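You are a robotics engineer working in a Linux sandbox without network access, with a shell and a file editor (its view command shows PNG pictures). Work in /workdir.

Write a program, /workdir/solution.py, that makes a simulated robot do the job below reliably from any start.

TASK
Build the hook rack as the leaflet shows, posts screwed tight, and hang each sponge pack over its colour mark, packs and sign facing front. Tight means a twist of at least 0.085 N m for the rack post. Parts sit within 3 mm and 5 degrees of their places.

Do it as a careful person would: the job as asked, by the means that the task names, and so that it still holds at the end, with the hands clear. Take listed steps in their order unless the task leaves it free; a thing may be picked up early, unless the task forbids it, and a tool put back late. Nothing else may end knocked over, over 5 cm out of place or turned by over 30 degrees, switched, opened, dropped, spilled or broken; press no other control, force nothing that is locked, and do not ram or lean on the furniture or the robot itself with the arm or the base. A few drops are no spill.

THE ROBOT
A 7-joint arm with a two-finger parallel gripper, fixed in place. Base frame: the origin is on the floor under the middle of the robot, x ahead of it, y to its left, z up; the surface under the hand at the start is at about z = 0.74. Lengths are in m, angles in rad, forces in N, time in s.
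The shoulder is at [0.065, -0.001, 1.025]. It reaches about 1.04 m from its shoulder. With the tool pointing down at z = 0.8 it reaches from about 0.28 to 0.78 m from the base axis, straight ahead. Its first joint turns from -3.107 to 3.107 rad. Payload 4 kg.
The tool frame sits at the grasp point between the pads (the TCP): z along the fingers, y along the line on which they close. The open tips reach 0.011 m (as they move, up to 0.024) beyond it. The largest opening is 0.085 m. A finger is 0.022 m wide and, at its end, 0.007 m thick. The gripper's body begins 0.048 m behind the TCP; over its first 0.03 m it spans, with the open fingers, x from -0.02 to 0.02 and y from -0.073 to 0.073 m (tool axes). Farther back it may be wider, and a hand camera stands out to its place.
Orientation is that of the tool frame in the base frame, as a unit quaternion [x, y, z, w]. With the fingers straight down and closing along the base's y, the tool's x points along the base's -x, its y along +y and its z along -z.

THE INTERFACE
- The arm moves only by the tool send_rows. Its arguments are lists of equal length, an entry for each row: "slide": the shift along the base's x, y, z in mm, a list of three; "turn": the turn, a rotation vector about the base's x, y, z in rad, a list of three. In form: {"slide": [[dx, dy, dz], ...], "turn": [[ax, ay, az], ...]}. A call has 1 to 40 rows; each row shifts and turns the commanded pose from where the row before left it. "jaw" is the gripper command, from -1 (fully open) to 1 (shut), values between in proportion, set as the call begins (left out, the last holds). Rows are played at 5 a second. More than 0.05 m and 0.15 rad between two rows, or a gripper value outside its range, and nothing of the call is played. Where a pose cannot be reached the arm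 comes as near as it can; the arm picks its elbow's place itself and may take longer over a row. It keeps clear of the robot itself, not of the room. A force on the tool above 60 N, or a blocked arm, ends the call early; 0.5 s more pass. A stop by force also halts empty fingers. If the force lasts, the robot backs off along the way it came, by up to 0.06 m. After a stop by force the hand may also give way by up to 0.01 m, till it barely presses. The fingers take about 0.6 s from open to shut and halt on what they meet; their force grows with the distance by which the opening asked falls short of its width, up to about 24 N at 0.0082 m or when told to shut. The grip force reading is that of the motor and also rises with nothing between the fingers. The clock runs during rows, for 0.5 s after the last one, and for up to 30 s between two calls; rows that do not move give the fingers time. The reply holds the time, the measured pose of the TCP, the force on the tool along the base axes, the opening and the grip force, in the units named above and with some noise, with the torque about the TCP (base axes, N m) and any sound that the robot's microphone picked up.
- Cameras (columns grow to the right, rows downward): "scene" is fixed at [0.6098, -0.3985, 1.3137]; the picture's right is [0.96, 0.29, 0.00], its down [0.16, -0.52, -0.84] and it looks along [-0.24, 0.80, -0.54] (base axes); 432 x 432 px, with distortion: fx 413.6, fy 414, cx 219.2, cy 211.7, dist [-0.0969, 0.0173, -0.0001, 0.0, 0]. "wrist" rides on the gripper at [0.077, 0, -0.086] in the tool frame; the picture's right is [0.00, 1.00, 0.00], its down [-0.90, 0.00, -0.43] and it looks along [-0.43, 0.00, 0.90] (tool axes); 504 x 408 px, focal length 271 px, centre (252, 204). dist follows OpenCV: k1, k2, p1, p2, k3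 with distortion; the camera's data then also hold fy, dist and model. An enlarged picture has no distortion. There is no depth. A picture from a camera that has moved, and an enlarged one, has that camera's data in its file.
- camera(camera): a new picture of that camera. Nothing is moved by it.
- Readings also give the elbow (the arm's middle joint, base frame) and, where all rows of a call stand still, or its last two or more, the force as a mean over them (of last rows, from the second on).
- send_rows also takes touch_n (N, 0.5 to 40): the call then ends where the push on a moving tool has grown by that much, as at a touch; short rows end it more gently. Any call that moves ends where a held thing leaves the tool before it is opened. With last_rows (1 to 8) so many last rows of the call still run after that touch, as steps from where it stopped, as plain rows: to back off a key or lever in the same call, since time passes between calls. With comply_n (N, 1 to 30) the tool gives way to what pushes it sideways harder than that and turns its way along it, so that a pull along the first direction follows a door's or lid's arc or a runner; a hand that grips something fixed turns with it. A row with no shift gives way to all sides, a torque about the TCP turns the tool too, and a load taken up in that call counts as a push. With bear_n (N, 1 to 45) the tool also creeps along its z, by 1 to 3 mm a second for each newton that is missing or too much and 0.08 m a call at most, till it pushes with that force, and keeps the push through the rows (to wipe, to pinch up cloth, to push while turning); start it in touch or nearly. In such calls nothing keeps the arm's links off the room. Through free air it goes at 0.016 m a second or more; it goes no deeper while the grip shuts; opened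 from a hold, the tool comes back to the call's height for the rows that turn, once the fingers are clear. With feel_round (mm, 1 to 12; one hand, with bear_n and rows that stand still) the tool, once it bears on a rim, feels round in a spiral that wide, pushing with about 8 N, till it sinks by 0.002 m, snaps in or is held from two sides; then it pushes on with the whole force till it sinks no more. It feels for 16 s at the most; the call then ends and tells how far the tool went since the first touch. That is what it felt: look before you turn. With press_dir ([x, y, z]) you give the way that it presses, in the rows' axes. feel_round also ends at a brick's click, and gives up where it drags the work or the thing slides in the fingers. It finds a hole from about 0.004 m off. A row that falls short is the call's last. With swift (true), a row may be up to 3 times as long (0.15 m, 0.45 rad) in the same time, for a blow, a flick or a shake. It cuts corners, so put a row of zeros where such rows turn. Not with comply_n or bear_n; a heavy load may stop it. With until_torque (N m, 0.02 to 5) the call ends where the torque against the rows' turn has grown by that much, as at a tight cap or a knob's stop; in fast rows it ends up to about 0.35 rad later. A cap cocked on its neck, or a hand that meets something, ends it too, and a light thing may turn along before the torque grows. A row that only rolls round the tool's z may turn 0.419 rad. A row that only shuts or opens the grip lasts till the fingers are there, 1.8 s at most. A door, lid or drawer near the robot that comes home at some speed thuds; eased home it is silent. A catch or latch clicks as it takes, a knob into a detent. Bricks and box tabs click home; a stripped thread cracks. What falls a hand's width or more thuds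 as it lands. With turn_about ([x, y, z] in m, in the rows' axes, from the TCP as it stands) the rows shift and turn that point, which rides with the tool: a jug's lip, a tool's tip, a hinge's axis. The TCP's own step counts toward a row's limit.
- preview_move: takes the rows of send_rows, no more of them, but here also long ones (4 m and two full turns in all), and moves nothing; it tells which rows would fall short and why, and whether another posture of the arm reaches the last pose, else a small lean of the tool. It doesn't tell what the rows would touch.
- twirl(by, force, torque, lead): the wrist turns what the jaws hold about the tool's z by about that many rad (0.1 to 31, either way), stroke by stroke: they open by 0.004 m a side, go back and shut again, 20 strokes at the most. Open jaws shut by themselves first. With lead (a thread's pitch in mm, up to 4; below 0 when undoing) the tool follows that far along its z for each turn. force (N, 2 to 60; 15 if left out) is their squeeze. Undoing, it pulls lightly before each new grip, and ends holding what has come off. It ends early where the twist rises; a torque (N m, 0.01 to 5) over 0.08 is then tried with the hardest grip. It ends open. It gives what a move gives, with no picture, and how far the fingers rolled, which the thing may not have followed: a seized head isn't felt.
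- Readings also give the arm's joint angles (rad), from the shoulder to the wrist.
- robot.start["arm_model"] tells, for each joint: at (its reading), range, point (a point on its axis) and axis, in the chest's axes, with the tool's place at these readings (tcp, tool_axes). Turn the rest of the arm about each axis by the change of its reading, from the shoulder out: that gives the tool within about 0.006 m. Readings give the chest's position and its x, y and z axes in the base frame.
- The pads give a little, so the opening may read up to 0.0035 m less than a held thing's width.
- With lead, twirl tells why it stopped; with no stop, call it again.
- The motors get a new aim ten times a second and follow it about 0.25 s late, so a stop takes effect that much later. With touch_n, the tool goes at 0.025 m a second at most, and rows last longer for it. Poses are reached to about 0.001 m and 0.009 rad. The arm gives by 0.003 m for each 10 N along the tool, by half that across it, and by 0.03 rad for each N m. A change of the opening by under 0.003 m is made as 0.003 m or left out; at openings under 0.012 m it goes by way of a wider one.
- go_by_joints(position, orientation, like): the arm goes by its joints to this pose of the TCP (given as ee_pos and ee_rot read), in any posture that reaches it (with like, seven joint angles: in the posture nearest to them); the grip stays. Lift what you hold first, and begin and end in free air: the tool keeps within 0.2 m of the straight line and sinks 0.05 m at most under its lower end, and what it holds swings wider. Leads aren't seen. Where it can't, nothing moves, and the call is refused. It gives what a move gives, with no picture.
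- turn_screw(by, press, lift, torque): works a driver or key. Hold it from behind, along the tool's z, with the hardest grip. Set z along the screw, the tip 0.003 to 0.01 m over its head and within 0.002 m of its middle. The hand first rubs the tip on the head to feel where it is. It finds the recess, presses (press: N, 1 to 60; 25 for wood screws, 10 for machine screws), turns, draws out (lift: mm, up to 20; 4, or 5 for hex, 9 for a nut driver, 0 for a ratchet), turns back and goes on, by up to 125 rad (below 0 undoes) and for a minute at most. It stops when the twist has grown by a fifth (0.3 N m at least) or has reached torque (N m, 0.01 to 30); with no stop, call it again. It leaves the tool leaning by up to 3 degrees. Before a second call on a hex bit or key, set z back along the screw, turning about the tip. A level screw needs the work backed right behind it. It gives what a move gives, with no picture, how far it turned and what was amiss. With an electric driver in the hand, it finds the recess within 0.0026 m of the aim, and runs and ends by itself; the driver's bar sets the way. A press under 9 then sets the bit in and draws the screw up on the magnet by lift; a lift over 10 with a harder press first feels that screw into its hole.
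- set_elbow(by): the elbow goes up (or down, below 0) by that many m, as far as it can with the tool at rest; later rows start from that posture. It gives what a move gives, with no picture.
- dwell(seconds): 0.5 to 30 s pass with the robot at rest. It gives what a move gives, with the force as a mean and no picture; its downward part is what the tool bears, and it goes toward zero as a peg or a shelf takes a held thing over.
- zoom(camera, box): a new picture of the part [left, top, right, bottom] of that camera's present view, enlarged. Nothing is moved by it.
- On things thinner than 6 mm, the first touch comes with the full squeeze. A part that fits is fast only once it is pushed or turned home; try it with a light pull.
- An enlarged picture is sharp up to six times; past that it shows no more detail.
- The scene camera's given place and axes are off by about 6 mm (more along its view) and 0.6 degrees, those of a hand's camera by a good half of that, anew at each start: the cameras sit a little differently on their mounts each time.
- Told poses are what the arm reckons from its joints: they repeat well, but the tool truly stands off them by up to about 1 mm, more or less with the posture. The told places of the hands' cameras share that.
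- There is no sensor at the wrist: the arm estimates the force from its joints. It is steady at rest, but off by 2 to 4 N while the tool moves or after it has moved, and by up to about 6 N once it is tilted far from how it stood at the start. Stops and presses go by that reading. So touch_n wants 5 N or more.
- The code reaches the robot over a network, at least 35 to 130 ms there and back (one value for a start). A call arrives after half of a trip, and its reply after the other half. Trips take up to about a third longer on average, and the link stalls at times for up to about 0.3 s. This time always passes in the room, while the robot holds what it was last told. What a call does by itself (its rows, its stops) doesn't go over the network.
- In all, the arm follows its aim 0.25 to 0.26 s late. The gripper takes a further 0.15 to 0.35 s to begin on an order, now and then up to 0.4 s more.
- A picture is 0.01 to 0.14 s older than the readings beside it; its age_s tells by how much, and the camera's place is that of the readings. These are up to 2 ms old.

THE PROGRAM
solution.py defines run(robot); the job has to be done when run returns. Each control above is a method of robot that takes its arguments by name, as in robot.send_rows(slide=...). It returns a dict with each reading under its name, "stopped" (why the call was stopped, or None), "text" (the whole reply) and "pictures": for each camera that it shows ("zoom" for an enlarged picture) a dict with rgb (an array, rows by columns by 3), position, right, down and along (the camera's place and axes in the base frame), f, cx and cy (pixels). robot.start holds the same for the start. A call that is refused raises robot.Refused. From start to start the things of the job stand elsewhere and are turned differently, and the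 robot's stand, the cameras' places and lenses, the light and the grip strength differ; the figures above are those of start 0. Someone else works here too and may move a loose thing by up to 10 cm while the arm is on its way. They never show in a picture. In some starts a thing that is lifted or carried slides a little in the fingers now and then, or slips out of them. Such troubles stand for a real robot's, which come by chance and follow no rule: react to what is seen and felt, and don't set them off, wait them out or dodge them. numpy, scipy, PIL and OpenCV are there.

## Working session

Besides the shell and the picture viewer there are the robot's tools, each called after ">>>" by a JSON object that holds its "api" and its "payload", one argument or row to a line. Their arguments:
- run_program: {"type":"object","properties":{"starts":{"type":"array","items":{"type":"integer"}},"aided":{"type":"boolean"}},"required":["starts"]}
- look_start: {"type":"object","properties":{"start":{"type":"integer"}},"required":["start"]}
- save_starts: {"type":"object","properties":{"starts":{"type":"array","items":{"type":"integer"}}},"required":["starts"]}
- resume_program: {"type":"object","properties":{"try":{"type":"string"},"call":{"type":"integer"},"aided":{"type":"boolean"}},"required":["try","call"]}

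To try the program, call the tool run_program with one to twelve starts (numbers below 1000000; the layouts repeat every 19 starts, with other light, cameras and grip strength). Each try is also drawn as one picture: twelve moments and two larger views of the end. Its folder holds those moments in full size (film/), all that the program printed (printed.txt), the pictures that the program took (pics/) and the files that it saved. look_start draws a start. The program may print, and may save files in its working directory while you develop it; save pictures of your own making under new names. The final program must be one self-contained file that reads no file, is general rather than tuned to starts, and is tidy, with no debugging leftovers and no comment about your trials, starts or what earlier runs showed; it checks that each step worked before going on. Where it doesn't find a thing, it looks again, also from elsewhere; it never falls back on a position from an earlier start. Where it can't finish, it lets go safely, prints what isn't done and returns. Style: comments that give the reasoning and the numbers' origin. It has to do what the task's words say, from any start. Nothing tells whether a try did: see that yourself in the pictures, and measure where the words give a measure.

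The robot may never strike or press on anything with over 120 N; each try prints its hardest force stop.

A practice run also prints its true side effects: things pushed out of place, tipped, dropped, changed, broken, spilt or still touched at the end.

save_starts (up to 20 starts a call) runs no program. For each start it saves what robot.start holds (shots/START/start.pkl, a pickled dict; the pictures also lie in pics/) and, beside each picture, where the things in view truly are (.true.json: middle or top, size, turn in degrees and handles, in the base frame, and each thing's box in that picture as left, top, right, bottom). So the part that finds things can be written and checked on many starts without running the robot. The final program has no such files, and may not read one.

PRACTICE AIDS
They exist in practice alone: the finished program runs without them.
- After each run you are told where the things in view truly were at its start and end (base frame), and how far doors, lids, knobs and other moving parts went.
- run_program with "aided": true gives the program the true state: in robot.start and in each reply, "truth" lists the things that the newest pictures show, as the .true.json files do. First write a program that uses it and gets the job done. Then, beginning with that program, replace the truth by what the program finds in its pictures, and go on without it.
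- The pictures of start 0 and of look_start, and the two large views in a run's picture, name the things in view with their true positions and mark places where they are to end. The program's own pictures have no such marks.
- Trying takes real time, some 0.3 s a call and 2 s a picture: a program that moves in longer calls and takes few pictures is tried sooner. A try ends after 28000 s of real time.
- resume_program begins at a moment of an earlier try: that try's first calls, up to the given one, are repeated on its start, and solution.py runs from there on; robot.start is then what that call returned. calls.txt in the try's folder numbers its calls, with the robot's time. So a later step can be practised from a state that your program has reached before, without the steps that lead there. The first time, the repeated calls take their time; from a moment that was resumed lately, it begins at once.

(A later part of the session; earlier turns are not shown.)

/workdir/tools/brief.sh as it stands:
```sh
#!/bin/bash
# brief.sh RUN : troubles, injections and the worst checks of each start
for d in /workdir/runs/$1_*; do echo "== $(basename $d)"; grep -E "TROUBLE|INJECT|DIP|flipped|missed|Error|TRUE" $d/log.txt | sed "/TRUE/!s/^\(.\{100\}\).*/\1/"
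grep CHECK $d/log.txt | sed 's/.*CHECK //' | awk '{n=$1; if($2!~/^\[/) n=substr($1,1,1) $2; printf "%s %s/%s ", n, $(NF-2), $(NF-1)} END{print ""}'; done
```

>>> {"api": "run_program", "payload": {
  "starts": [243,204,258,241,245,257],
  "aided": true
}}

```text
start 243: the program ran to its end; ended at 984 s after 454 calls; force stops 0; side effects: none; picture: runs/046_start243/film.png
truly, at the start (base frame, m): hook rack base middle [0.513, 0.345, 0.751], turned -39.0 degrees; notched bar middle [0.371, 0.213, 0.749], turned -37.0 degrees; saddle hook middle [0.538, 0.082, 0.771], turned -58.0 degrees; saddle hook middle [0.562, 0.043, 0.771], turned -58.0 degrees; saddle hook middle [0.585, 0.005, 0.771], turned -58.0 degrees; pink sponge pack middle [0.33, 0.461, 0.785], turned -64.0 degrees; orange sponge pack middle [0.372, 0.556, 0.785], turned 102.0 degrees; purple sponge pack middle [0.25, 0.363, 0.785], turned -53.0 degrees; hook rack sign middle [0.418, 0.283, 0.766], turned -43.0 degrees; rack post middle [0.733, 0.289, 0.818], turned 113.0 degrees; rack post middle [0.708, 0.126, 0.818], turned 158.0 degrees; wrapped soap middle [0.696, -0.074, 0.765], turned -45.0 degrees; hook holder middle [0.58, 0.055, 0.76], turned -58.0 degrees; lip balm middle [0.75, -0.021, 0.773], turned -45.0 degrees; face cream jar middle [0.8, 0.03, 0.762], turned -45.0 degrees
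truly, at the end (base frame, m): hook rack base middle [0.513, 0.345, 0.751], turned -39.0 degrees; notched bar middle [0.535, 0.372, 0.881], turned -39.0 degrees; saddle hook middle [0.516, 0.349, 0.877], turned -39.0 degrees; saddle hook middle [0.462, 0.393, 0.877], turned -39.0 degrees; saddle hook middle [0.572, 0.305, 0.877], turned -39.0 degrees; pink sponge pack middle [0.459, 0.389, 0.838], turned -38.0 degrees; orange sponge pack middle [0.514, 0.346, 0.838], turned -39.0 degrees; purple sponge pack middle [0.569, 0.302, 0.838], turned -39.0 degrees; hook rack sign middle [0.535, 0.372, 0.916], turned -39.0 degrees; rack post middle [0.633, 0.294, 0.831], turned 65.0 degrees; rack post middle [0.437, 0.45, 0.831], turned -156.0 degrees; hook holder middle [0.581, 0.055, 0.76], turned -58.0 degrees; hook rack leaflet middle [0.657, 0.609, 0.873], turned -49.0 degrees; address label middle [0.285, 0.653, 0.815], turned -45.0 degrees
truly, parts that move: brown carton right bottom flap turns from 90 (shut) to 0 (open) degrees: -0 at the start, -0 to -0 on the way, -0 at the end; brown carton back bottom flap turns from 90 (shut) to 0 (open) degrees: 0 at the start, 0 to 0 on the way, 0 at the end; brown carton right wall turns from 90 (shut) to 0 (open) degrees: 2 at the start, 2 to 2 on the way, 2 at the end
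DONE

start 204: the program ran to its end; ended at 1373 s after 681 calls; force stops 0; side effects: none; picture: runs/046_start204/film.png
truly, at the start (base frame, m): hook rack base middle [0.626, 0.375, 0.751], turned -44.0 degrees; notched bar middle [0.534, 0.127, 0.749], turned -43.0 degrees; saddle hook middle [0.662, 0.13, 0.771], turned -55.0 degrees; saddle hook middle [0.688, 0.093, 0.771], turned -55.0 degrees; saddle hook middle [0.714, 0.057, 0.771], turned -55.0 degrees; pink sponge pack middle [0.411, 0.284, 0.785], turned -47.0 degrees; orange sponge pack middle [0.45, 0.471, 0.785], turned 70.0 degrees; purple sponge pack middle [0.29, 0.433, 0.785], turned -35.0 degrees; hook rack sign middle [0.464, 0.319, 0.766], turned 139.0 degrees; rack post middle [0.811, 0.274, 0.818], turned 167.0 degrees; rack post middle [0.774, 0.189, 0.818], turned 119.0 degrees; wrapped soap middle [0.767, -0.074, 0.765], turned -45.0 degrees; hook holder middle [0.706, 0.106, 0.76], turned -55.0 degrees; lip balm middle [0.82, -0.021, 0.773], turned -45.0 degrees
truly, at the end (base frame, m): hook rack base middle [0.58, 0.334, 0.751], turned -56.0 degrees; notched bar middle [0.608, 0.354, 0.881], turned 124.0 degrees; saddle hook middle [0.624, 0.279, 0.877], turned -56.0 degrees; saddle hook middle [0.545, 0.395, 0.877], turned -56.0 degrees; saddle hook middle [0.585, 0.337, 0.877], turned -56.0 degrees; pink sponge pack middle [0.541, 0.392, 0.838], turned -57.0 degrees; orange sponge pack middle [0.58, 0.334, 0.838], turned -56.0 degrees; purple sponge pack middle [0.619, 0.276, 0.838], turned -55.0 degrees; hook rack sign middle [0.609, 0.354, 0.916], turned -56.0 degrees; rack post middle [0.539, 0.457, 0.831], turned 149.0 degrees; rack post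 middle [0.679, 0.25, 0.831], turned 80.0 degrees; hook holder middle [0.706, 0.106, 0.76], turned -55.0 degrees; address label middle [0.356, 0.653, 0.815], turned -45.0 degrees; face powder box middle [0.18, 0.52, 0.752], turned -45.0 degrees
truly, parts that move: brown carton right bottom flap turns from 90 (shut) to 0 (open) degrees: -0 at the start, -0 to -0 on the way, -0 at the end; brown carton right top flap turns from 90 (shut) to 0 (open) degrees: -0 at the start, -0 to -0 on the way, -0 at the end; brown carton back bottom flap turns from 90 (shut) to 0 (open) degrees: 0 at the start, 0 to 0 on the way, 0 at the end; brown carton right wall turns from 90 (shut) to 0 (open) degrees: 2 at the start, 2 to 2 on the way, 2 at the end
Setback: the base is still too far away
Setback: the arm stopped: test drop
Setback: the arm stopped: test drop
Setback: the bar isn't in its place
DONE

start 258: the program ran to its end; ended at 1869 s after 800 calls; force stops 0; side effects: hr bar on the floor; picture: runs/046_start258/film.png
truly, at the start (base frame, m): hook rack base middle [0.483, 0.44, 0.751], turned -43.0 degrees; notched bar middle [0.337, 0.328, 0.749], turned -41.0 degrees; saddle hook middle [0.496, 0.176, 0.771], turned -27.0 degrees; saddle hook middle [0.536, 0.156, 0.771], turned -27.0 degrees; saddle hook middle [0.576, 0.136, 0.771], turned -27.0 degrees; pink sponge pack middle [0.293, 0.547, 0.785], turned -10.0 degrees; orange sponge pack middle [0.321, 0.653, 0.785], turned -22.0 degrees; purple sponge pack middle [0.216, 0.5, 0.785], turned -21.0 degrees; hook rack sign middle [0.382, 0.376, 0.766], turned 129.0 degrees; rack post middle [0.671, 0.342, 0.75], turned 30.0 degrees; rack post middle [0.75, 0.278, 0.75], turned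 -126.0 degrees; hook holder middle [0.546, 0.176, 0.76], turned -27.0 degrees; wrapped soap middle [0.661, 0.032, 0.765], turned -45.0 degrees; lip balm middle [0.714, 0.085, 0.773], turned -45.0 degrees; face cream jar middle [0.765, 0.136, 0.762], turned -45.0 degrees; roll-on perfume middle [0.813, 0.184, 0.78], turned -45.0 degrees
truly, at the end (base frame, m): hook rack base middle [0.483, 0.439, 0.751], turned -43.0 degrees; notched bar middle [0.242, -0.143, 0.009], turned 74.0 degrees; saddle hook middle [0.496, 0.176, 0.771], turned -27.0 degrees; saddle hook middle [0.536, 0.156, 0.771], turned -27.0 degrees; saddle hook middle [0.576, 0.136, 0.771], turned -27.0 degrees; pink sponge pack middle [0.293, 0.547, 0.785], turned -10.0 degrees; orange sponge pack middle [0.321, 0.653, 0.785], turned -22.0 degrees; purple sponge pack middle [0.216, 0.5, 0.785], turned -21.0 degrees; hook rack sign middle [0.382, 0.376, 0.766], turned 129.0 degrees; rack post middle [0.416, 0.551, 0.831], turned 146.0 degrees; rack post middle [0.598, 0.379, 0.831], turned -47.0 degrees; hook holder middle [0.546, 0.176, 0.76], turned -27.0 degrees
truly, parts that move: brown carton back wall turns from 90 (shut) to 0 (open) degrees: 178 at the start, 178 to 178 on the way, 178 at the end; brown carton right wall turns from 90 (shut) to 0 (open) degrees: 2 at the start, 2 to 2 on the way, 2 at the end; brown carton right bottom flap turns from 90 (shut) to 0 (open) degrees: -0 at the start, -0 to -0 on the way, -0 at the end; brown carton back top flap turns from 90 (shut) to 0 (open) degrees: 0 at the start, 0 to 0 on the way, 0 at the end; brown carton right top flap turns from 90 (shut) to 0 (open) degrees: -0 at the start, -0 to -0 on the way, -0 at the end; brown carton back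 bottom flap turns from 90 (shut) to 0 (open) degrees: 0 at the start, 0 to 0 on the way, 0 at the end
Setback: there is no clear way for the hand
Setback: the arm stopped: test drop
Setback: the arm stopped: test drop
Setback: no bar is to be found
('NOT DONE', 'bar')

start 241: the program ran to its end; ended at 1250 s after 578 calls; force stops 0; side effects: none; picture: runs/046_start241/film.png
truly, at the start (base frame, m): hook rack base middle [0.518, 0.343, 0.751], turned -52.0 degrees; notched bar middle [0.414, 0.141, 0.749], turned -45.0 degrees; saddle hook middle [0.55, 0.099, 0.771], turned -48.0 degrees; saddle hook middle [0.58, 0.065, 0.771], turned -48.0 degrees; saddle hook middle [0.611, 0.032, 0.771], turned -48.0 degrees; pink sponge pack middle [0.326, 0.475, 0.785], turned 87.0 degrees; orange sponge pack middle [0.454, 0.582, 0.785], turned -67.0 degrees; purple sponge pack middle [0.244, 0.335, 0.785], turned -33.0 degrees; hook rack sign middle [0.371, 0.327, 0.766], turned 135.0 degrees; rack post middle [0.687, 0.216, 0.75], turned 33.0 degrees; rack post middle [0.805, 0.191, 0.818], turned 115.0 degrees; hook holder middle [0.596, 0.08, 0.76], turned -48.0 degrees; wrapped soap middle [0.696, -0.074, 0.765], turned -45.0 degrees; lip balm middle [0.75, -0.021, 0.773], turned -45.0 degrees
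truly, at the end (base frame, m): hook rack base middle [0.519, 0.343, 0.751], turned -52.0 degrees; notched bar middle [0.546, 0.364, 0.881], turned -52.0 degrees; saddle hook middle [0.566, 0.29, 0.877], turned -52.0 degrees; saddle hook middle [0.48, 0.401, 0.877], turned -52.0 degrees; saddle hook middle [0.523, 0.346, 0.877], turned -52.0 degrees; pink sponge pack middle [0.476, 0.398, 0.838], turned -53.0 degrees; orange sponge pack middle [0.519, 0.343, 0.838], turned -52.0 degrees; purple sponge pack middle [0.563, 0.288, 0.838], turned -50.0 degrees; hook rack sign middle [0.546, 0.364, 0.916], turned -52.0 degrees; rack post middle [0.623, 0.265, 0.831], turned -77.0 degrees; rack post middle [0.47, 0.463, 0.831], turned -170.0 degrees; hook holder middle [0.597, 0.08, 0.76], turned -48.0 degrees; hook rack leaflet middle [0.719, 0.574, 0.873], turned -52.0 degrees; address label middle [0.285, 0.653, 0.815], turned -45.0 degrees
truly, parts that move: brown carton back top flap turns from 90 (shut) to 0 (open) degrees: 0 at the start, 0 to 0 on the way, 0 at the end; brown carton right top flap turns from 90 (shut) to 0 (open) degrees: -0 at the start, -0 to -0 on the way, -0 at the end; brown carton back bottom flap turns from 90 (shut) to 0 (open) degrees: 0 at the start, 0 to 0 on the way, 0 at the end; brown carton right bottom flap turns from 90 (shut) to 0 (open) degrees: -0 at the start, -0 to -0 on the way, -0 at the end; brown carton back wall turns from 90 (shut) to 0 (open) degrees: 178 at the start, 178 to 178 on the way, 178 at the end; brown carton right wall turns from 90 (shut) to 0 (open) degrees: 2 at the start, 2 to 2 on the way, 2 at the end
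Setback: the arm stopped: test drop
DONE

start 245: the program ran to its end; ended at 1798 s after 899 calls; force stops 0; side effects: none; picture: runs/046_start245/film.png
truly, at the start (base frame, m): hook rack base middle [0.494, 0.395, 0.751], turned -35.0 degrees; notched bar middle [0.331, 0.287, 0.749], turned -44.0 degrees; saddle hook middle [0.492, 0.178, 0.746], turned -135.0 degrees; saddle hook middle [0.558, 0.117, 0.771], turned -54.0 degrees; saddle hook middle [0.584, 0.08, 0.771], turned -54.0 degrees; pink sponge pack middle [0.297, 0.489, 0.785], turned -37.0 degrees; orange sponge pack middle [0.333, 0.54, 0.785], turned -65.0 degrees; purple sponge pack middle [0.184, 0.398, 0.785], turned -48.0 degrees; hook rack sign middle [0.405, 0.3, 0.766], turned -45.0 degrees; rack post middle [0.699, 0.293, 0.818], turned 105.0 degrees; rack post middle [0.677, 0.225, 0.75], turned 171.0 degrees; address label middle [0.25, 0.688, 0.815], turned -45.0 degrees; face powder box middle [0.074, 0.555, 0.752], turned -45.0 degrees; mascara box middle [0.141, 0.636, 0.751], turned -45.0 degrees; label feeder middle [0.294, 0.733, 0.777], turned -45.0 degrees; brown carton right wall middle [0.043, 0.728, 0.744], turned to 2.0 degrees (shut 90.0, open 0.0)
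truly, at the end (base frame, m): hook rack base middle [0.494, 0.396, 0.751], turned -35.0 degrees; notched bar middle [0.513, 0.424, 0.881], turned 145.0 degrees; saddle hook middle [0.554, 0.36, 0.877], turned -35.0 degrees; saddle hook middle [0.439, 0.44, 0.877], turned -35.0 degrees; saddle hook middle [0.496, 0.4, 0.877], turned -35.0 degrees; pink sponge pack middle [0.436, 0.435, 0.838], turned -35.0 degrees; orange sponge pack middle [0.493, 0.395, 0.838], turned -35.0 degrees; purple sponge pack middle [0.551, 0.355, 0.838], turned -35.0 degrees; hook rack sign middle [0.514, 0.424, 0.916], turned -35.0 degrees; rack post middle [0.411, 0.496, 0.831], turned -21.0 degrees; rack post middle [0.616, 0.352, 0.831], turned -94.0 degrees; hook holder middle [0.575, 0.13, 0.76], turned -54.0 degrees; hook rack leaflet middle [0.696, 0.571, 0.873], turned -29.0 degrees; address label middle [0.25, 0.688, 0.815], turned -45.0 degrees
truly, parts that move: brown carton right wall turns from 90 (shut) to 0 (open) degrees: 2 at the start, 2 to 2 on the way, 2 at the end; brown carton back top flap turns from 90 (shut) to 0 (open) degrees: 0 at the start, 0 to 0 on the way, 0 at the end; brown carton right top flap turns from 90 (shut) to 0 (open) degrees: -0 at the start, -0 to -0 on the way, -0 at the end; brown carton back bottom flap turns from 90 (shut) to 0 (open) degrees: 0 at the start, 0 to 0 on the way, 0 at the end; brown carton right bottom flap turns from 90 (shut) to 0 (open) degrees: -0 at the start, -0 to -0 on the way, -0 at the end
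Setback: the arm stopped: stopped in row 26: the held thing left the tool; the commanded pose is now the measured one
Setback: the bar isn't where it was
Setback: the arm stopped: stopped in row 5: the held thing left the tool; the commanded pose is now the measured one
Setback: the left pack isn't in its place
Setback: the middle pack isn't in its place
Setback: the middle pack isn't in its place
DONE

start 257: the program ran to its end; ended at 1354 s after 609 calls; force stops 0; side effects: none; picture: runs/046_start257/film.png
truly, at the start (base frame, m): hook rack base middle [0.528, 0.302, 0.751], turned 117.0 degrees; notched bar middle [0.494, 0.037, 0.749], turned 128.0 degrees; saddle hook middle [0.604, 0.07, 0.771], turned -40.0 degrees; saddle hook middle [0.639, 0.041, 0.771], turned -40.0 degrees; saddle hook middle [0.674, 0.012, 0.771], turned -40.0 degrees; pink sponge pack middle [0.347, 0.425, 0.785], turned -8.0 degrees; orange sponge pack middle [0.431, 0.494, 0.785], turned -53.0 degrees; purple sponge pack middle [0.209, 0.303, 0.785], turned -11.0 degrees; hook rack sign middle [0.45, 0.202, 0.766], turned -45.0 degrees; rack post middle [0.7, 0.167, 0.818], turned 107.0 degrees; rack post middle [0.761, 0.221, 0.818], turned 112.0 degrees; wrapped soap middle [0.696, -0.145, 0.765], turned -45.0 degrees; lip balm middle [0.75, -0.092, 0.773], turned -45.0 degrees; hook holder middle [0.653, 0.058, 0.76], turned -40.0 degrees; face cream jar middle [0.8, -0.041, 0.762], turned -45.0 degrees
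truly, at the end (base frame, m): hook rack base middle [0.528, 0.303, 0.751], turned 116.0 degrees; notched bar middle [0.497, 0.287, 0.881], turned -64.0 degrees; saddle hook middle [0.492, 0.362, 0.877], turned 116.0 degrees; saddle hook middle [0.523, 0.3, 0.877], turned 116.0 degrees; saddle hook middle [0.555, 0.237, 0.877], turned 116.0 degrees; pink sponge pack middle [0.559, 0.239, 0.838], turned 117.0 degrees; orange sponge pack middle [0.528, 0.302, 0.838], turned 117.0 degrees; purple sponge pack middle [0.498, 0.365, 0.838], turned 116.0 degrees; hook rack sign middle [0.497, 0.287, 0.916], turned 116.0 degrees; rack post middle [0.552, 0.175, 0.831], turned 129.0 degrees; rack post middle [0.441, 0.399, 0.831], turned -31.0 degrees; hook holder middle [0.654, 0.058, 0.76], turned -40.0 degrees; hook rack leaflet middle [0.749, 0.452, 0.873], turned -50.0 degrees; address label middle [0.285, 0.582, 0.815], turned -45.0 degrees; label feeder middle [0.33, 0.626, 0.777], turned -45.0 degrees
truly, parts that move: brown carton right top flap turns from 90 (shut) to 0 (open) degrees: -0 at the start, -0 to -0 on the way, -0 at the end; brown carton right bottom flap turns from 90 (shut) to 0 (open) degrees: -0 at the start, -0 to -0 on the way, -0 at the end; brown carton right wall turns from 90 (shut) to 0 (open) degrees: 2 at the start, 2 to 2 on the way, 2 at the end; brown carton back bottom flap turns from 90 (shut) to 0 (open) degrees: 0 at the start, 0 to 0 on the way, 0 at the end
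Setback: the arm stopped: test drop
Setback: the arm stopped: test drop
Setback: the arm stopped: stopped in row 5: the held thing left the tool; the commanded pose is now the measured one
DONE
```

```bash
cd /workdir && bash tools/brief.sh 046 | head -150; wc -l src/*.py
```

```text
== 046_start204
[108] TROUBLE the base is still too far away ['fetch_base']
[195] INJECT post [-107. -112.  186.]
[195] TROUBLE the arm stopped: test drop ['install', 'park', 'carry', 'travel', 'play']
[224] INJECT post [-35. -95. 185.]
[224] TROUBLE the arm stopped: test drop ['install', 'park', 'carry', 'travel', 'play']
[382] TROUBLE the bar isn't in its place ['install']
[679] DIP 3.61
[681] TRUE bar[-1,34,141]y-180t0 hook[70,6,137]y0t4 hook[-70,5,137]y0t4 hook[0,6,137]y0t4 pack[-70,0,98]y-1t1 pack[0,0,98]y0t0 pack[70,0,98]y1t1 sign[0,35,176]y0t0 post[-125,35,91]y-155t0 post[125,35,91]y136t0
lpost 1.5/0.64 rpost 1.5/0.64 bar 10.0/0.72 bar 9.9/0.69 bar 0.4/0.7 lhook 0.7/0.71 mhook 0.8/0.73 rhook 0.6/0.74 lhook 0.8/0.7 lpack 0.7/0.69 mhook 0.7/0.71 mpack 0.7/0.73 rhook 0.9/0.68 rpack 0.6/0.7 sign 1.9/0.82 lhook 0.9/0.59 mhook 1.1/0.59 rhook 1.1/0.55 lpack 1.1/0.68 mpack 1.2/0.68 rpack 1.6/0.7 sign 0.6/0.75 
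== 046_start241
[402] INJECT pack [ 71. -53. 125.]
[402] TROUBLE the arm stopped: test drop ['install', 'carry', 'reach', 'travel', 'play']
[456] INJECT pack [217.  38.  39.]
[576] DIP 3.57
[578] TRUE bar[0,34,141]y0t0 hook[71,4,137]y0t4 hook[-70,5,137]y0t4 hook[0,5,137]y0t4 pack[-70,0,98]y-1t1 pack[0,0,98]y0t1 pack[70,1,98]y2t1 sign[0,34,176]y0t0 post[125,34,91]y-25t0 post[-125,35,91]y-118t0
lpost 1.1/0.6 rpost 1.5/0.6 bar 0.2/0.69 lhook 0.7/0.74 mhook 0.7/0.73 rhook 0.7/0.73 lhook 0.5/0.73 lpack 0.8/0.71 mhook 0.8/0.75 mpack 1.0/0.71 rhook 1.7/0.73 rhook 1.6/0.71 rpack 1.0/0.71 sign 1.7/0.81 lhook 1.0/0.56 mhook 1.0/0.59 rhook 1.1/0.56 lpack 0.8/0.68 mpack 0.5/0.68 rpack 0.6/0.69 sign 0.5/0.77 
== 046_start243
[452] DIP 3.75
[454] TRUE bar[0,35,141]y0t0 hook[0,5,137]y0t4 hook[-70,5,137]y0t4 hook[71,6,137]y0t4 pack[-70,0,98]y1t0 pack[0,1,98]y0t1 pack[71,2,98]y0t1 sign[0,35,176]y0t0 post[125,36,91]y104t0 post[-125,34,91]y-117t0
lpost 1.2/0.66 rpost 1.2/0.66 bar 0.6/0.72 lhook 0.7/0.75 mhook 0.7/0.72 rhook 1.1/0.73 lhook 0.9/0.76 lpack 0.3/0.7 mhook 0.4/0.75 mpack 1.2/0.73 rhook 1.7/0.71 rpack 1.3/0.73 sign 1.9/0.84 lhook 1.1/0.58 mhook 1.1/0.59 rhook 1.7/0.57 lpack 0.8/0.66 mpack 0.4/0.68 rpack 0.9/0.68 sign 1.5/0.79 
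== 046_start245
[128] TROUBLE the arm stopped: stopped in row 26: the held thing left the tool; the commanded pose i
[216] TROUBLE the bar isn't where it was ['install', 'pick']
[367] TROUBLE the arm stopped: stopped in row 5: the held thing left the tool; the commanded pose is
[471] INJECT pack [-70. -35. 130.]
[489] TROUBLE the left pack isn't in its place ['install']
[590] TROUBLE the middle pack isn't in its place ['install']
[726] INJECT pack [ -0. -32. 128.]
[744] TROUBLE the middle pack isn't in its place ['install']
[897] DIP 3.67
[899] TRUE bar[0,34,141]y-180t0 hook[70,5,137]y0t4 hook[-70,4,137]y0t4 hook[-1,4,137]y0t4 pack[-70,-1,98]y0t0 pack[0,-1,98]y0t0 pack[70,-1,98]y0t0 sign[0,34,176]y0t0 post[-125,34,91]y14t0 post[125,34,91]y-59t0
lpost 0.7/0.58 rpost 0.8/0.57 bar 0.5/0.69 lhook 0.9/0.73 mhook 0.9/0.74 rhook 0.6/0.74 lhook 0.8/0.73 lpack 8.6/0.1 lpack 6.9/0.09 lhook 0.7/0.74 lpack 1.1/0.69 mhook 1.4/0.73 mpack 3.2/0.11 mpack 3.3/0.12 mhook 1.4/0.73 mhook 1.2/0.75 mhook 1.4/0.73 mpack 5.7/0.12 mpack 2.2/0.14 mhook 1.0/0.74 mpack 1.2/0.7 rhook 1.1/0.72 rpack 0.6/0.68 sign 1.8/0.79 lhook 1.1/0.53 mhook 1.3/0.57 rhook 1.2/0.54 lpack 1.4/0.64 mpack 1.9/0.67 rpack 1.2/0.65 sign 0.7/0.79 
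== 046_start257
[18] flipped [-2.241, -0.218, -2.306, 1.669, -0.278, 0.962, 0.29]
[89] INJECT post [-124.   35.  155.]
[89] TROUBLE the arm stopped: test drop ['install', 'carry', 'reach', 'travel', 'play']
[151] INJECT post [-53. 111. 191.]
[151] TROUBLE the arm stopped: test drop ['install', 'park', 'carry', 'travel', 'play']
[470] TROUBLE the arm stopped: stopped in row 5: the held thing left the tool; the commanded pose is
[607] DIP 3.81
[609] TRUE bar[-1,35,141]y-180t0 hook[69,6,137]y0t4 hook[-1,6,137]y0t4 hook[-71,5,137]y0t4 pack[-71,0,98]y1t0 pack[-1,0,98]y1t0 pack[69,0,98]y0t0 sign[-1,35,176]y0t0 post[-126,35,91]y13t0 post[124,36,91]y-147t0
lpost 1.1/0.65 rpost 1.1/0.65 bar 0.5/0.72 lhook 0.8/0.71 mhook 0.5/0.72 rhook 0.4/0.72 lhook 1.0/0.72 lpack 1.1/0.69 mhook 0.5/0.7 mpack 0.5/0.71 rhook 0.9/0.69 rhook 1.1/0.69 rpack 0.5/0.71 sign 1.1/0.84 lhook 0.9/0.45 mhook 0.8/0.5 rhook 0.9/0.48 lpack 1.0/0.66 mpack 0.6/0.64 rpack 1.8/0.6 sign 0.4/0.78 
== 046_start258
[180] TROUBLE there is no clear way for the hand ['install', 'park', 'pick', 'reach', 'travel']
[199] INJECT post [153. -38. 131.]
[199] TROUBLE the arm stopped: test drop ['install', 'park', 'carry', 'travel', 'play']
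[260] INJECT bar [ -36. -115.  252.]
[260] TROUBLE the arm stopped: test drop ['install', 'carry', 'travel', 'play']
[795] TROUBLE no bar is to be found ['install', 'locate']
[800] TRUE bar[221,-590,-731]y117t0 hook[189,-183,31]y16t3 hook[232,-171,31]y16t3 hook[275,-158,31]y16t3 pack[-213,-51,45]y33t0 pack[-264,46,45]y21t0 pack[-237,-137,45]y22t0 sign[-31,-115,26]y172t0 post[-125,36,91]y-171t0 post[125,35,91]y-4t0
lpost 0.9/0.61 rpost 1.0/0.6 
    93 src/a_head.py
   135 src/b_shape.py
    83 src/c_models.py
   192 src/d_vision.py
   236 src/e_find.py
   193 src/f_arm.py
   468 src/g_scene.py
   991 src/h_job.py
    12 src/i_run.py
    76 src/y_debug.py
    27 src/z_run.py
  2506 total
```

```bash
cd /workdir && cat src/a_head.py src/f_arm.py src/i_run.py
```

```text
"""Build the hook rack: posts, notched bar, hooks, sponge packs, sign.

The wrist camera is first calibrated on the rack's base. The parts are then found by matching
models of their edges to its pictures. Each part is measured closely before it is gripped, once
more in the fingers before it is fitted, and again after it has been let go.

Lengths are in mm and angles in rad unless a name or a comment says otherwise. A pose is a
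4 x 4 matrix in the robot's base frame.
"""
import itertools
from contextlib import suppress
from functools import cached_property, lru_cache

import cv2
import numpy as np
from scipy.optimize import linprog
from scipy.spatial import ConvexHull, cKDTree
from scipy.spatial.transform import Rotation

X, Y, Z = np.eye(3)
DEG = np.pi / 180
NOTHING = np.zeros((0, 3))  # an empty set of points
TABLE = 740.0  # height of the work surface, as given with the robot


class Trouble(Exception):
    """A step didn't work out. The caller looks afresh and tries again."""


class Lost(Trouble):
    """A thorough search for a part was in vain, so there is little use in many more."""


# ---------------------------------------------------------------- poses

def unit(v):
    return v / np.maximum(np.linalg.norm(v, axis=-1, keepdims=True), 1e-9)


def cross(a, b):
    """As np.cross, which is slow for single vectors."""
    return np.array([a[1] * b[2] - a[2] * b[1], a[2] * b[0] - a[0] * b[2], a[0] * b[1] - a[1] * b[0]])


def pose(place=(0, 0, 0), axes=np.eye(3)):
    T = np.eye(4)
    T[:3, :3], T[:3, 3] = axes, place
    return T


def shift(x=0.0, y=0.0, z=0.0):
    return pose((x, y, z))


def turn(vector, about=(0, 0, 0)):
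    """The rotation by a rotation vector about a point."""
    R = cv2.Rodrigues(np.asarray(vector, float))[0]
    return pose(about - R @ about, R)


def rotvec(T):
    return Rotation.from_matrix(T[:3, :3]).as_rotvec()


def inv(T):
    return pose(-T[:3, :3].T @ T[:3, 3], T[:3, :3].T)


def apply(T, points):
    return np.asarray(points, float) @ T[:3, :3].T + T[:3, 3]


def frame(z, y):
    """Axes (as columns) with the given z, and with y as near to the given one as can be."""
    x = unit(np.cross(y, z))
    return np.column_stack([x, np.cross(unit(z), x), unit(z)])


def heading(angle):
    return np.array([np.cos(angle), np.sin(angle), 0.0])


def bearing(v):
    return np.arctan2(v[1], v[0])


def wrap(angle):
    return (angle + np.pi) % (2 * np.pi) - np.pi


def angle_between(a, b):
    return np.arccos(np.clip(unit(a) @ unit(b), -1, 1))


# ---------------------------------------------------------------- moving the arm

def tool_axes(yaw, pitch=0.0):
    """Fingers down with the camera on the side of yaw; pitch tips the fingers toward that side."""
    return (turn(Z * yaw) @ turn(-Y * pitch))[:3, :3] @ np.diag([1.0, -1.0, -1.0])


def tool_yaw(T):
    """The tool's turn about the vertical, whatever its lean."""
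    return np.arctan2(T[1, 0] + T[0, 1], T[0, 0] - T[1, 1])


def glide(a, b, speed, spin=None, roll=0.0, bow=np.zeros(3)):
    """One pose a row from a to b, easing in and out. speed is the peak in mm a row.

    spin is the turn about the vertical, for when it isn't to go the short way round. roll may add a
    whole turn about the fingers. bow is how far the way's middle lies off the straight line.
    """
    spin = wrap(tool_yaw(b) - tool_yaw(a)) if spin is None else spin
    lean = rotvec(inv(a) @ turn(-Z * spin) @ b)
    way = b[:3, 3] - a[:3, 3]
    # A row may turn 0.15 rad; the easing's peak is 1.5 times its mean.
    n = int(1.5 * max(np.linalg.norm(way + 2 * bow) / speed, (abs(spin) + abs(roll) + np.linalg.norm(lean)) / 0.14)) + 1
    shares = [t * t * (3 - 2 * t) for t in np.arange(1, n + 1) / n]
    return [pose(a[:3, 3] + s * way + 4 * s * (1 - s) * bow,
                 (turn(Z * spin * s) @ a @ turn(lean * s) @ turn(Z * roll * s))[:3, :3]) for s in shares]


LEAST_BACK = 30      # the hand starts and ends a grip at least this far back along its fingers
HIGH = TABLE + 350   # at this height the hand is well above everything, the leaflet too


class Arm:
    """The robot's controls in terms of tool poses."""

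    def __init__(self, robot):
        self.robot = robot
        self.note(robot.start)
        model = robot.start["arm_model"]
        joints = 1000 * (np.array(model["point"]) + robot.start["chest position"])
        self.shoulder = np.array([*joints[0, :2], joints[1, 2]])
        self.upper, self.fore, self.wrist = (np.linalg.norm(a - b) for a, b in (
            (joints[1], joints[3]), (joints[3], joints[5]), (joints[5], self.tool[:3, 3])))
        self.mount = np.eye(4)  # how the wrist camera truly sits, seen from where it is told to
        self.whole = View(robot.start["pictures"]["wrist"])
        self.size = np.array(self.whole.rgb.shape[1::-1])
        self.lens = inv(self.tool) @ self.whole.told

    def note(self, reply):
        self.reply = reply
        self.tool = pose(1000 * np.array(reply["ee_pos"]), Rotation.from_quat(reply["ee_rot"]).as_matrix())
        self.opening = 1000 * reply["grip_width"]
        self.force = np.array(reply["contact_force"])
        return reply["stopped"]

    def at(self, T, distance, angle):
        return np.linalg.norm((self.tool - T)[:3, 3]) < distance and np.linalg.norm(rotvec(self.tool @ inv(T))) < angle

    def azimuth(self, T):
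        return bearing(T[:3, 3] - self.wrist * T[:3, 2] - self.shoulder)

    def posture(self, T):
        """The wrist's distance from the shoulder, and the last three joints' angles with the elbow on top."""
        x, z = T[:3, 0], T[:3, 2]
        span = T[:3, 3] - self.wrist * z - self.shoulder
        d = np.linalg.norm(span)
        out, aside = span / d, heading(bearing(span) + np.pi / 2)
        along = min((d * d + self.fore ** 2 - self.upper ** 2) / (2 * d * self.fore), 1)
        forearm = along * out - np.sqrt(max(1 - along ** 2, 0)) * cross(out, aside)
        hinge = unit(cross(forearm, z))
        return (d, np.arctan2(-z @ aside, z @ cross(aside, forearm)), angle_between(forearm, z),
                np.arctan2(x @ hinge, x @ cross(z, hinge)))

    def cramped(self, T):
        """By how much a pose is too near the robot to be easy; 50 mm nearer still it can't be reached."""
        wrist, tcp = T[:3, 3] - self.wrist * T[:3, 2] - self.shoulder, T[:2, 3] - self.shoulder[:2]
        return max(0, 370 - np.linalg.norm(wrist), 230 - np.linalg.norm(tcp))

    def strain(self, T):
        """0 for an easy pose, more near the joints' limits, infinite out of reach."""
        (d, twist, bend, roll), cramped = self.posture(T), self.cramped(T)
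        # The wrist bends by 2.04 at most, and flips over if it is led past straight.
        if cramped > 50 or d > self.upper + self.fore - 12 or not 0.25 < bend < 1.9 or abs(twist) > 2.1:
            return np.inf
        # A straight elbow makes the joints whirl; the last joint stops at 3.05.
        return (max(cramped, d - 690) / 30 + max(0, 0.5 - bend) * 4 + max(0, bend - 1.6) * 3
                + max(0, abs(twist) - 1.3) * 2 + max(0, abs(roll) - 2.3) * 1.5)

    def can_follow(self, poses, lent):
        """Whether all are within reach, without winding up the last joint by more than the elbow has lent it."""
        rolls = np.abs(np.unwrap([self.reply["joint angles"][6], *(self.posture(T)[3] for T in poses)]))
        # It may set out from a pose that is a little past what is taken to be within reach.
        first = next((i for i, T in enumerate(poses[:8]) if self.strain(T) < np.inf), 0)
        return (rolls[-1] < 3.25 and rolls.max() <= max(3.1 + lent, rolls[-1])
                and all(self.strain(T) < np.inf for T in poses[first:]))

    def raise_elbow(self):
        """The elbow drifts sideways as the hand turns, until some joint meets its limit."""
        if abs(self.reply["joint angles"][2]) > 0.7 and abs(self.posture(self.tool)[3]) < 2.8:
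            t, q, T = self.reply['time_s'], self.reply['joint angles'], self.tool  #DBG
            self.note(self.robot.set_elbow(by=0.3))
            LOG('elbow', round(self.reply['time_s'] - t, 1), q, self.reply['joint angles'], (self.tool - T)[:3, 3])

    @property
    def flipped(self):
        _, _, elbow, _, twist, bend, _ = self.reply["joint angles"]
        return abs(elbow) > 2.2 or abs(twist) > 2.4 or bend < 0

    def play(self, poses, rest=2, **options):
        """Go through the poses, one a row, then rest for some rows. Tells why it was stopped."""
        poses = [self.tool, *poses]
        poses += poses[-1:] * rest
        slides = [(b[:3, 3] - a[:3, 3]).tolist() for a, b in zip(poses, poses[1:])]
        turns = [rotvec(b @ inv(a)).tolist() for a, b in zip(poses, poses[1:])]
        for i in range(0, len(slides), 40):
            stopped = self.note(self.robot.send_rows(slide=slides[i:i + 40], turn=turns[i:i + 40], **options))
            if stopped:
                LOG('stopped', self.tool[:3, 3], self.force, self.opening, stopped[:90], self.reply.get('sound'))
                return stopped
        return None

    def move(self, goal, speed=20, **options):
        return self.play(glide(self.tool, goal, speed), **options)

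    def jaws(self, opening):
        self.play([], rest=1, jaw=float(np.clip(1 - opening / 42.5, -1, 1)))

    def view(self, picture):
        view = View(picture, self.mount, opening=self.opening)
        view.tool = view.told @ inv(self.lens)
        KEEP(view, picture)
        return view

    def zoom(self, low, high):
        return self.robot.zoom(camera="wrist", box=np.round([*low, *high]).astype(int).tolist())["pictures"]["zoom"]

    def picture(self):
        return self.view(self.robot.camera(camera="wrist")["pictures"]["wrist"])

    def close_up(self, points):
        """A picture enlarged to frame the points."""
        self.whole.told = self.tool @ self.lens
        self.whole.remount(self.mount)
        pixels = np.clip(self.whole.project(points)[0], 0, self.size)
        half = self.size / 2 * np.clip(((np.ptp(pixels, axis=0) + 24) / self.size).max(), 0.25, 1)
        middle = np.clip((pixels.min(0) + pixels.max(0)) / 2, half, self.size - half)
        return self.view(self.zoom(middle - half, middle + half))

    def mosaic(self):
        """The whole view twice as fine, put together from its enlarged quarters."""
        half = self.size / 2
        tiles = [[self.zoom(half * (i, j), half * (i + 1, j + 1)) for i in (0, 1)] for j in (0, 1)]
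        return self.view(dict(tiles[0][0], rgb=stitch(*(tile["rgb"] for row in tiles for tile in row))))

    def viewpoint(self, eye, yaw, pitch):
        """The tool pose that puts the camera at a place: further out if that is too near, leant if it is too far."""
        T = pose(axes=tool_axes(yaw, pitch * DEG))
        T, out = pose(eye - (T @ self.lens)[:3, 3]) @ T, pose(10 * heading(bearing(eye - self.shoulder)))
        while self.cramped(T):
            T = out @ T
        return self.within_reach(T, (T @ self.lens)[:3, 3])

    def within_reach(self, T, about):
        """The pose, leant in or out about a point as far as the arm needs to reach it with ease."""
        axis = np.cross(heading(bearing(about - self.shoulder)), Z)
        leans = sorted(range(-20, 45, 4), key=abs)
        return min((turn(axis * lean * DEG, about) @ T for lean in leans), key=lambda P: max(self.strain(P), 0.3))

    def drawn_back(self, T, by):
        """The pose drawn back along the fingers by that much, or as far as the arm's reach allows."""
        poses = [T @ shift(z=-back) for back in np.linspace(by, LEAST_BACK, 5)]
        return min(poses, key=lambda P: max(self.strain(P), 0.8))

    def unwind(self):
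        """Go high over the table by the joints, into the plain posture with the elbow up.

        The robot doesn't find a way to every pose, so it is offered several.
        """
        self.move(shift(z=max(0, HIGH - self.tool[2, 3])) @ self.tool, 40)
        start = self.azimuth(self.tool)
        for radius in (430, 560):
            for azimuth in start - np.copysign(1, start) * np.array([0, 0.15, 0.4, -0.15, 0.7]):
                T = pose(self.shoulder + radius * heading(azimuth) + 65 * Z, tool_axes(azimuth, 15 * DEG))
                with suppress(self.robot.Refused):
                    return self.note(self.robot.go_by_joints(
                        position=(T[:3, 3] / 1000).tolist(), like=[float(azimuth), 0.0, 0.0, 1.8, 0.0, 1.0, 0.0],
                        orientation=Rotation.from_matrix(T[:3, :3]).as_quat().tolist()))
            # Further out the joints have more room.
            self.move(pose((*(self.shoulder + 560 * heading(start))[:2], self.tool[2, 3]), self.tool[:3, :3]), 40)
            self.raise_elbow()
        if self.flipped:
            raise Trouble("the arm can't find back to its plain posture")


def run(robot):
    job, done = Job(robot), False
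    try:
        done = job.build()
    finally:
        if done:
            print("The rack is built, and every part was seen in its place.")
        else:
            job.give_up()
            print("Not done:", ", ".join(slot.name for slot in job.undone()) or "the last check of the rack")
```

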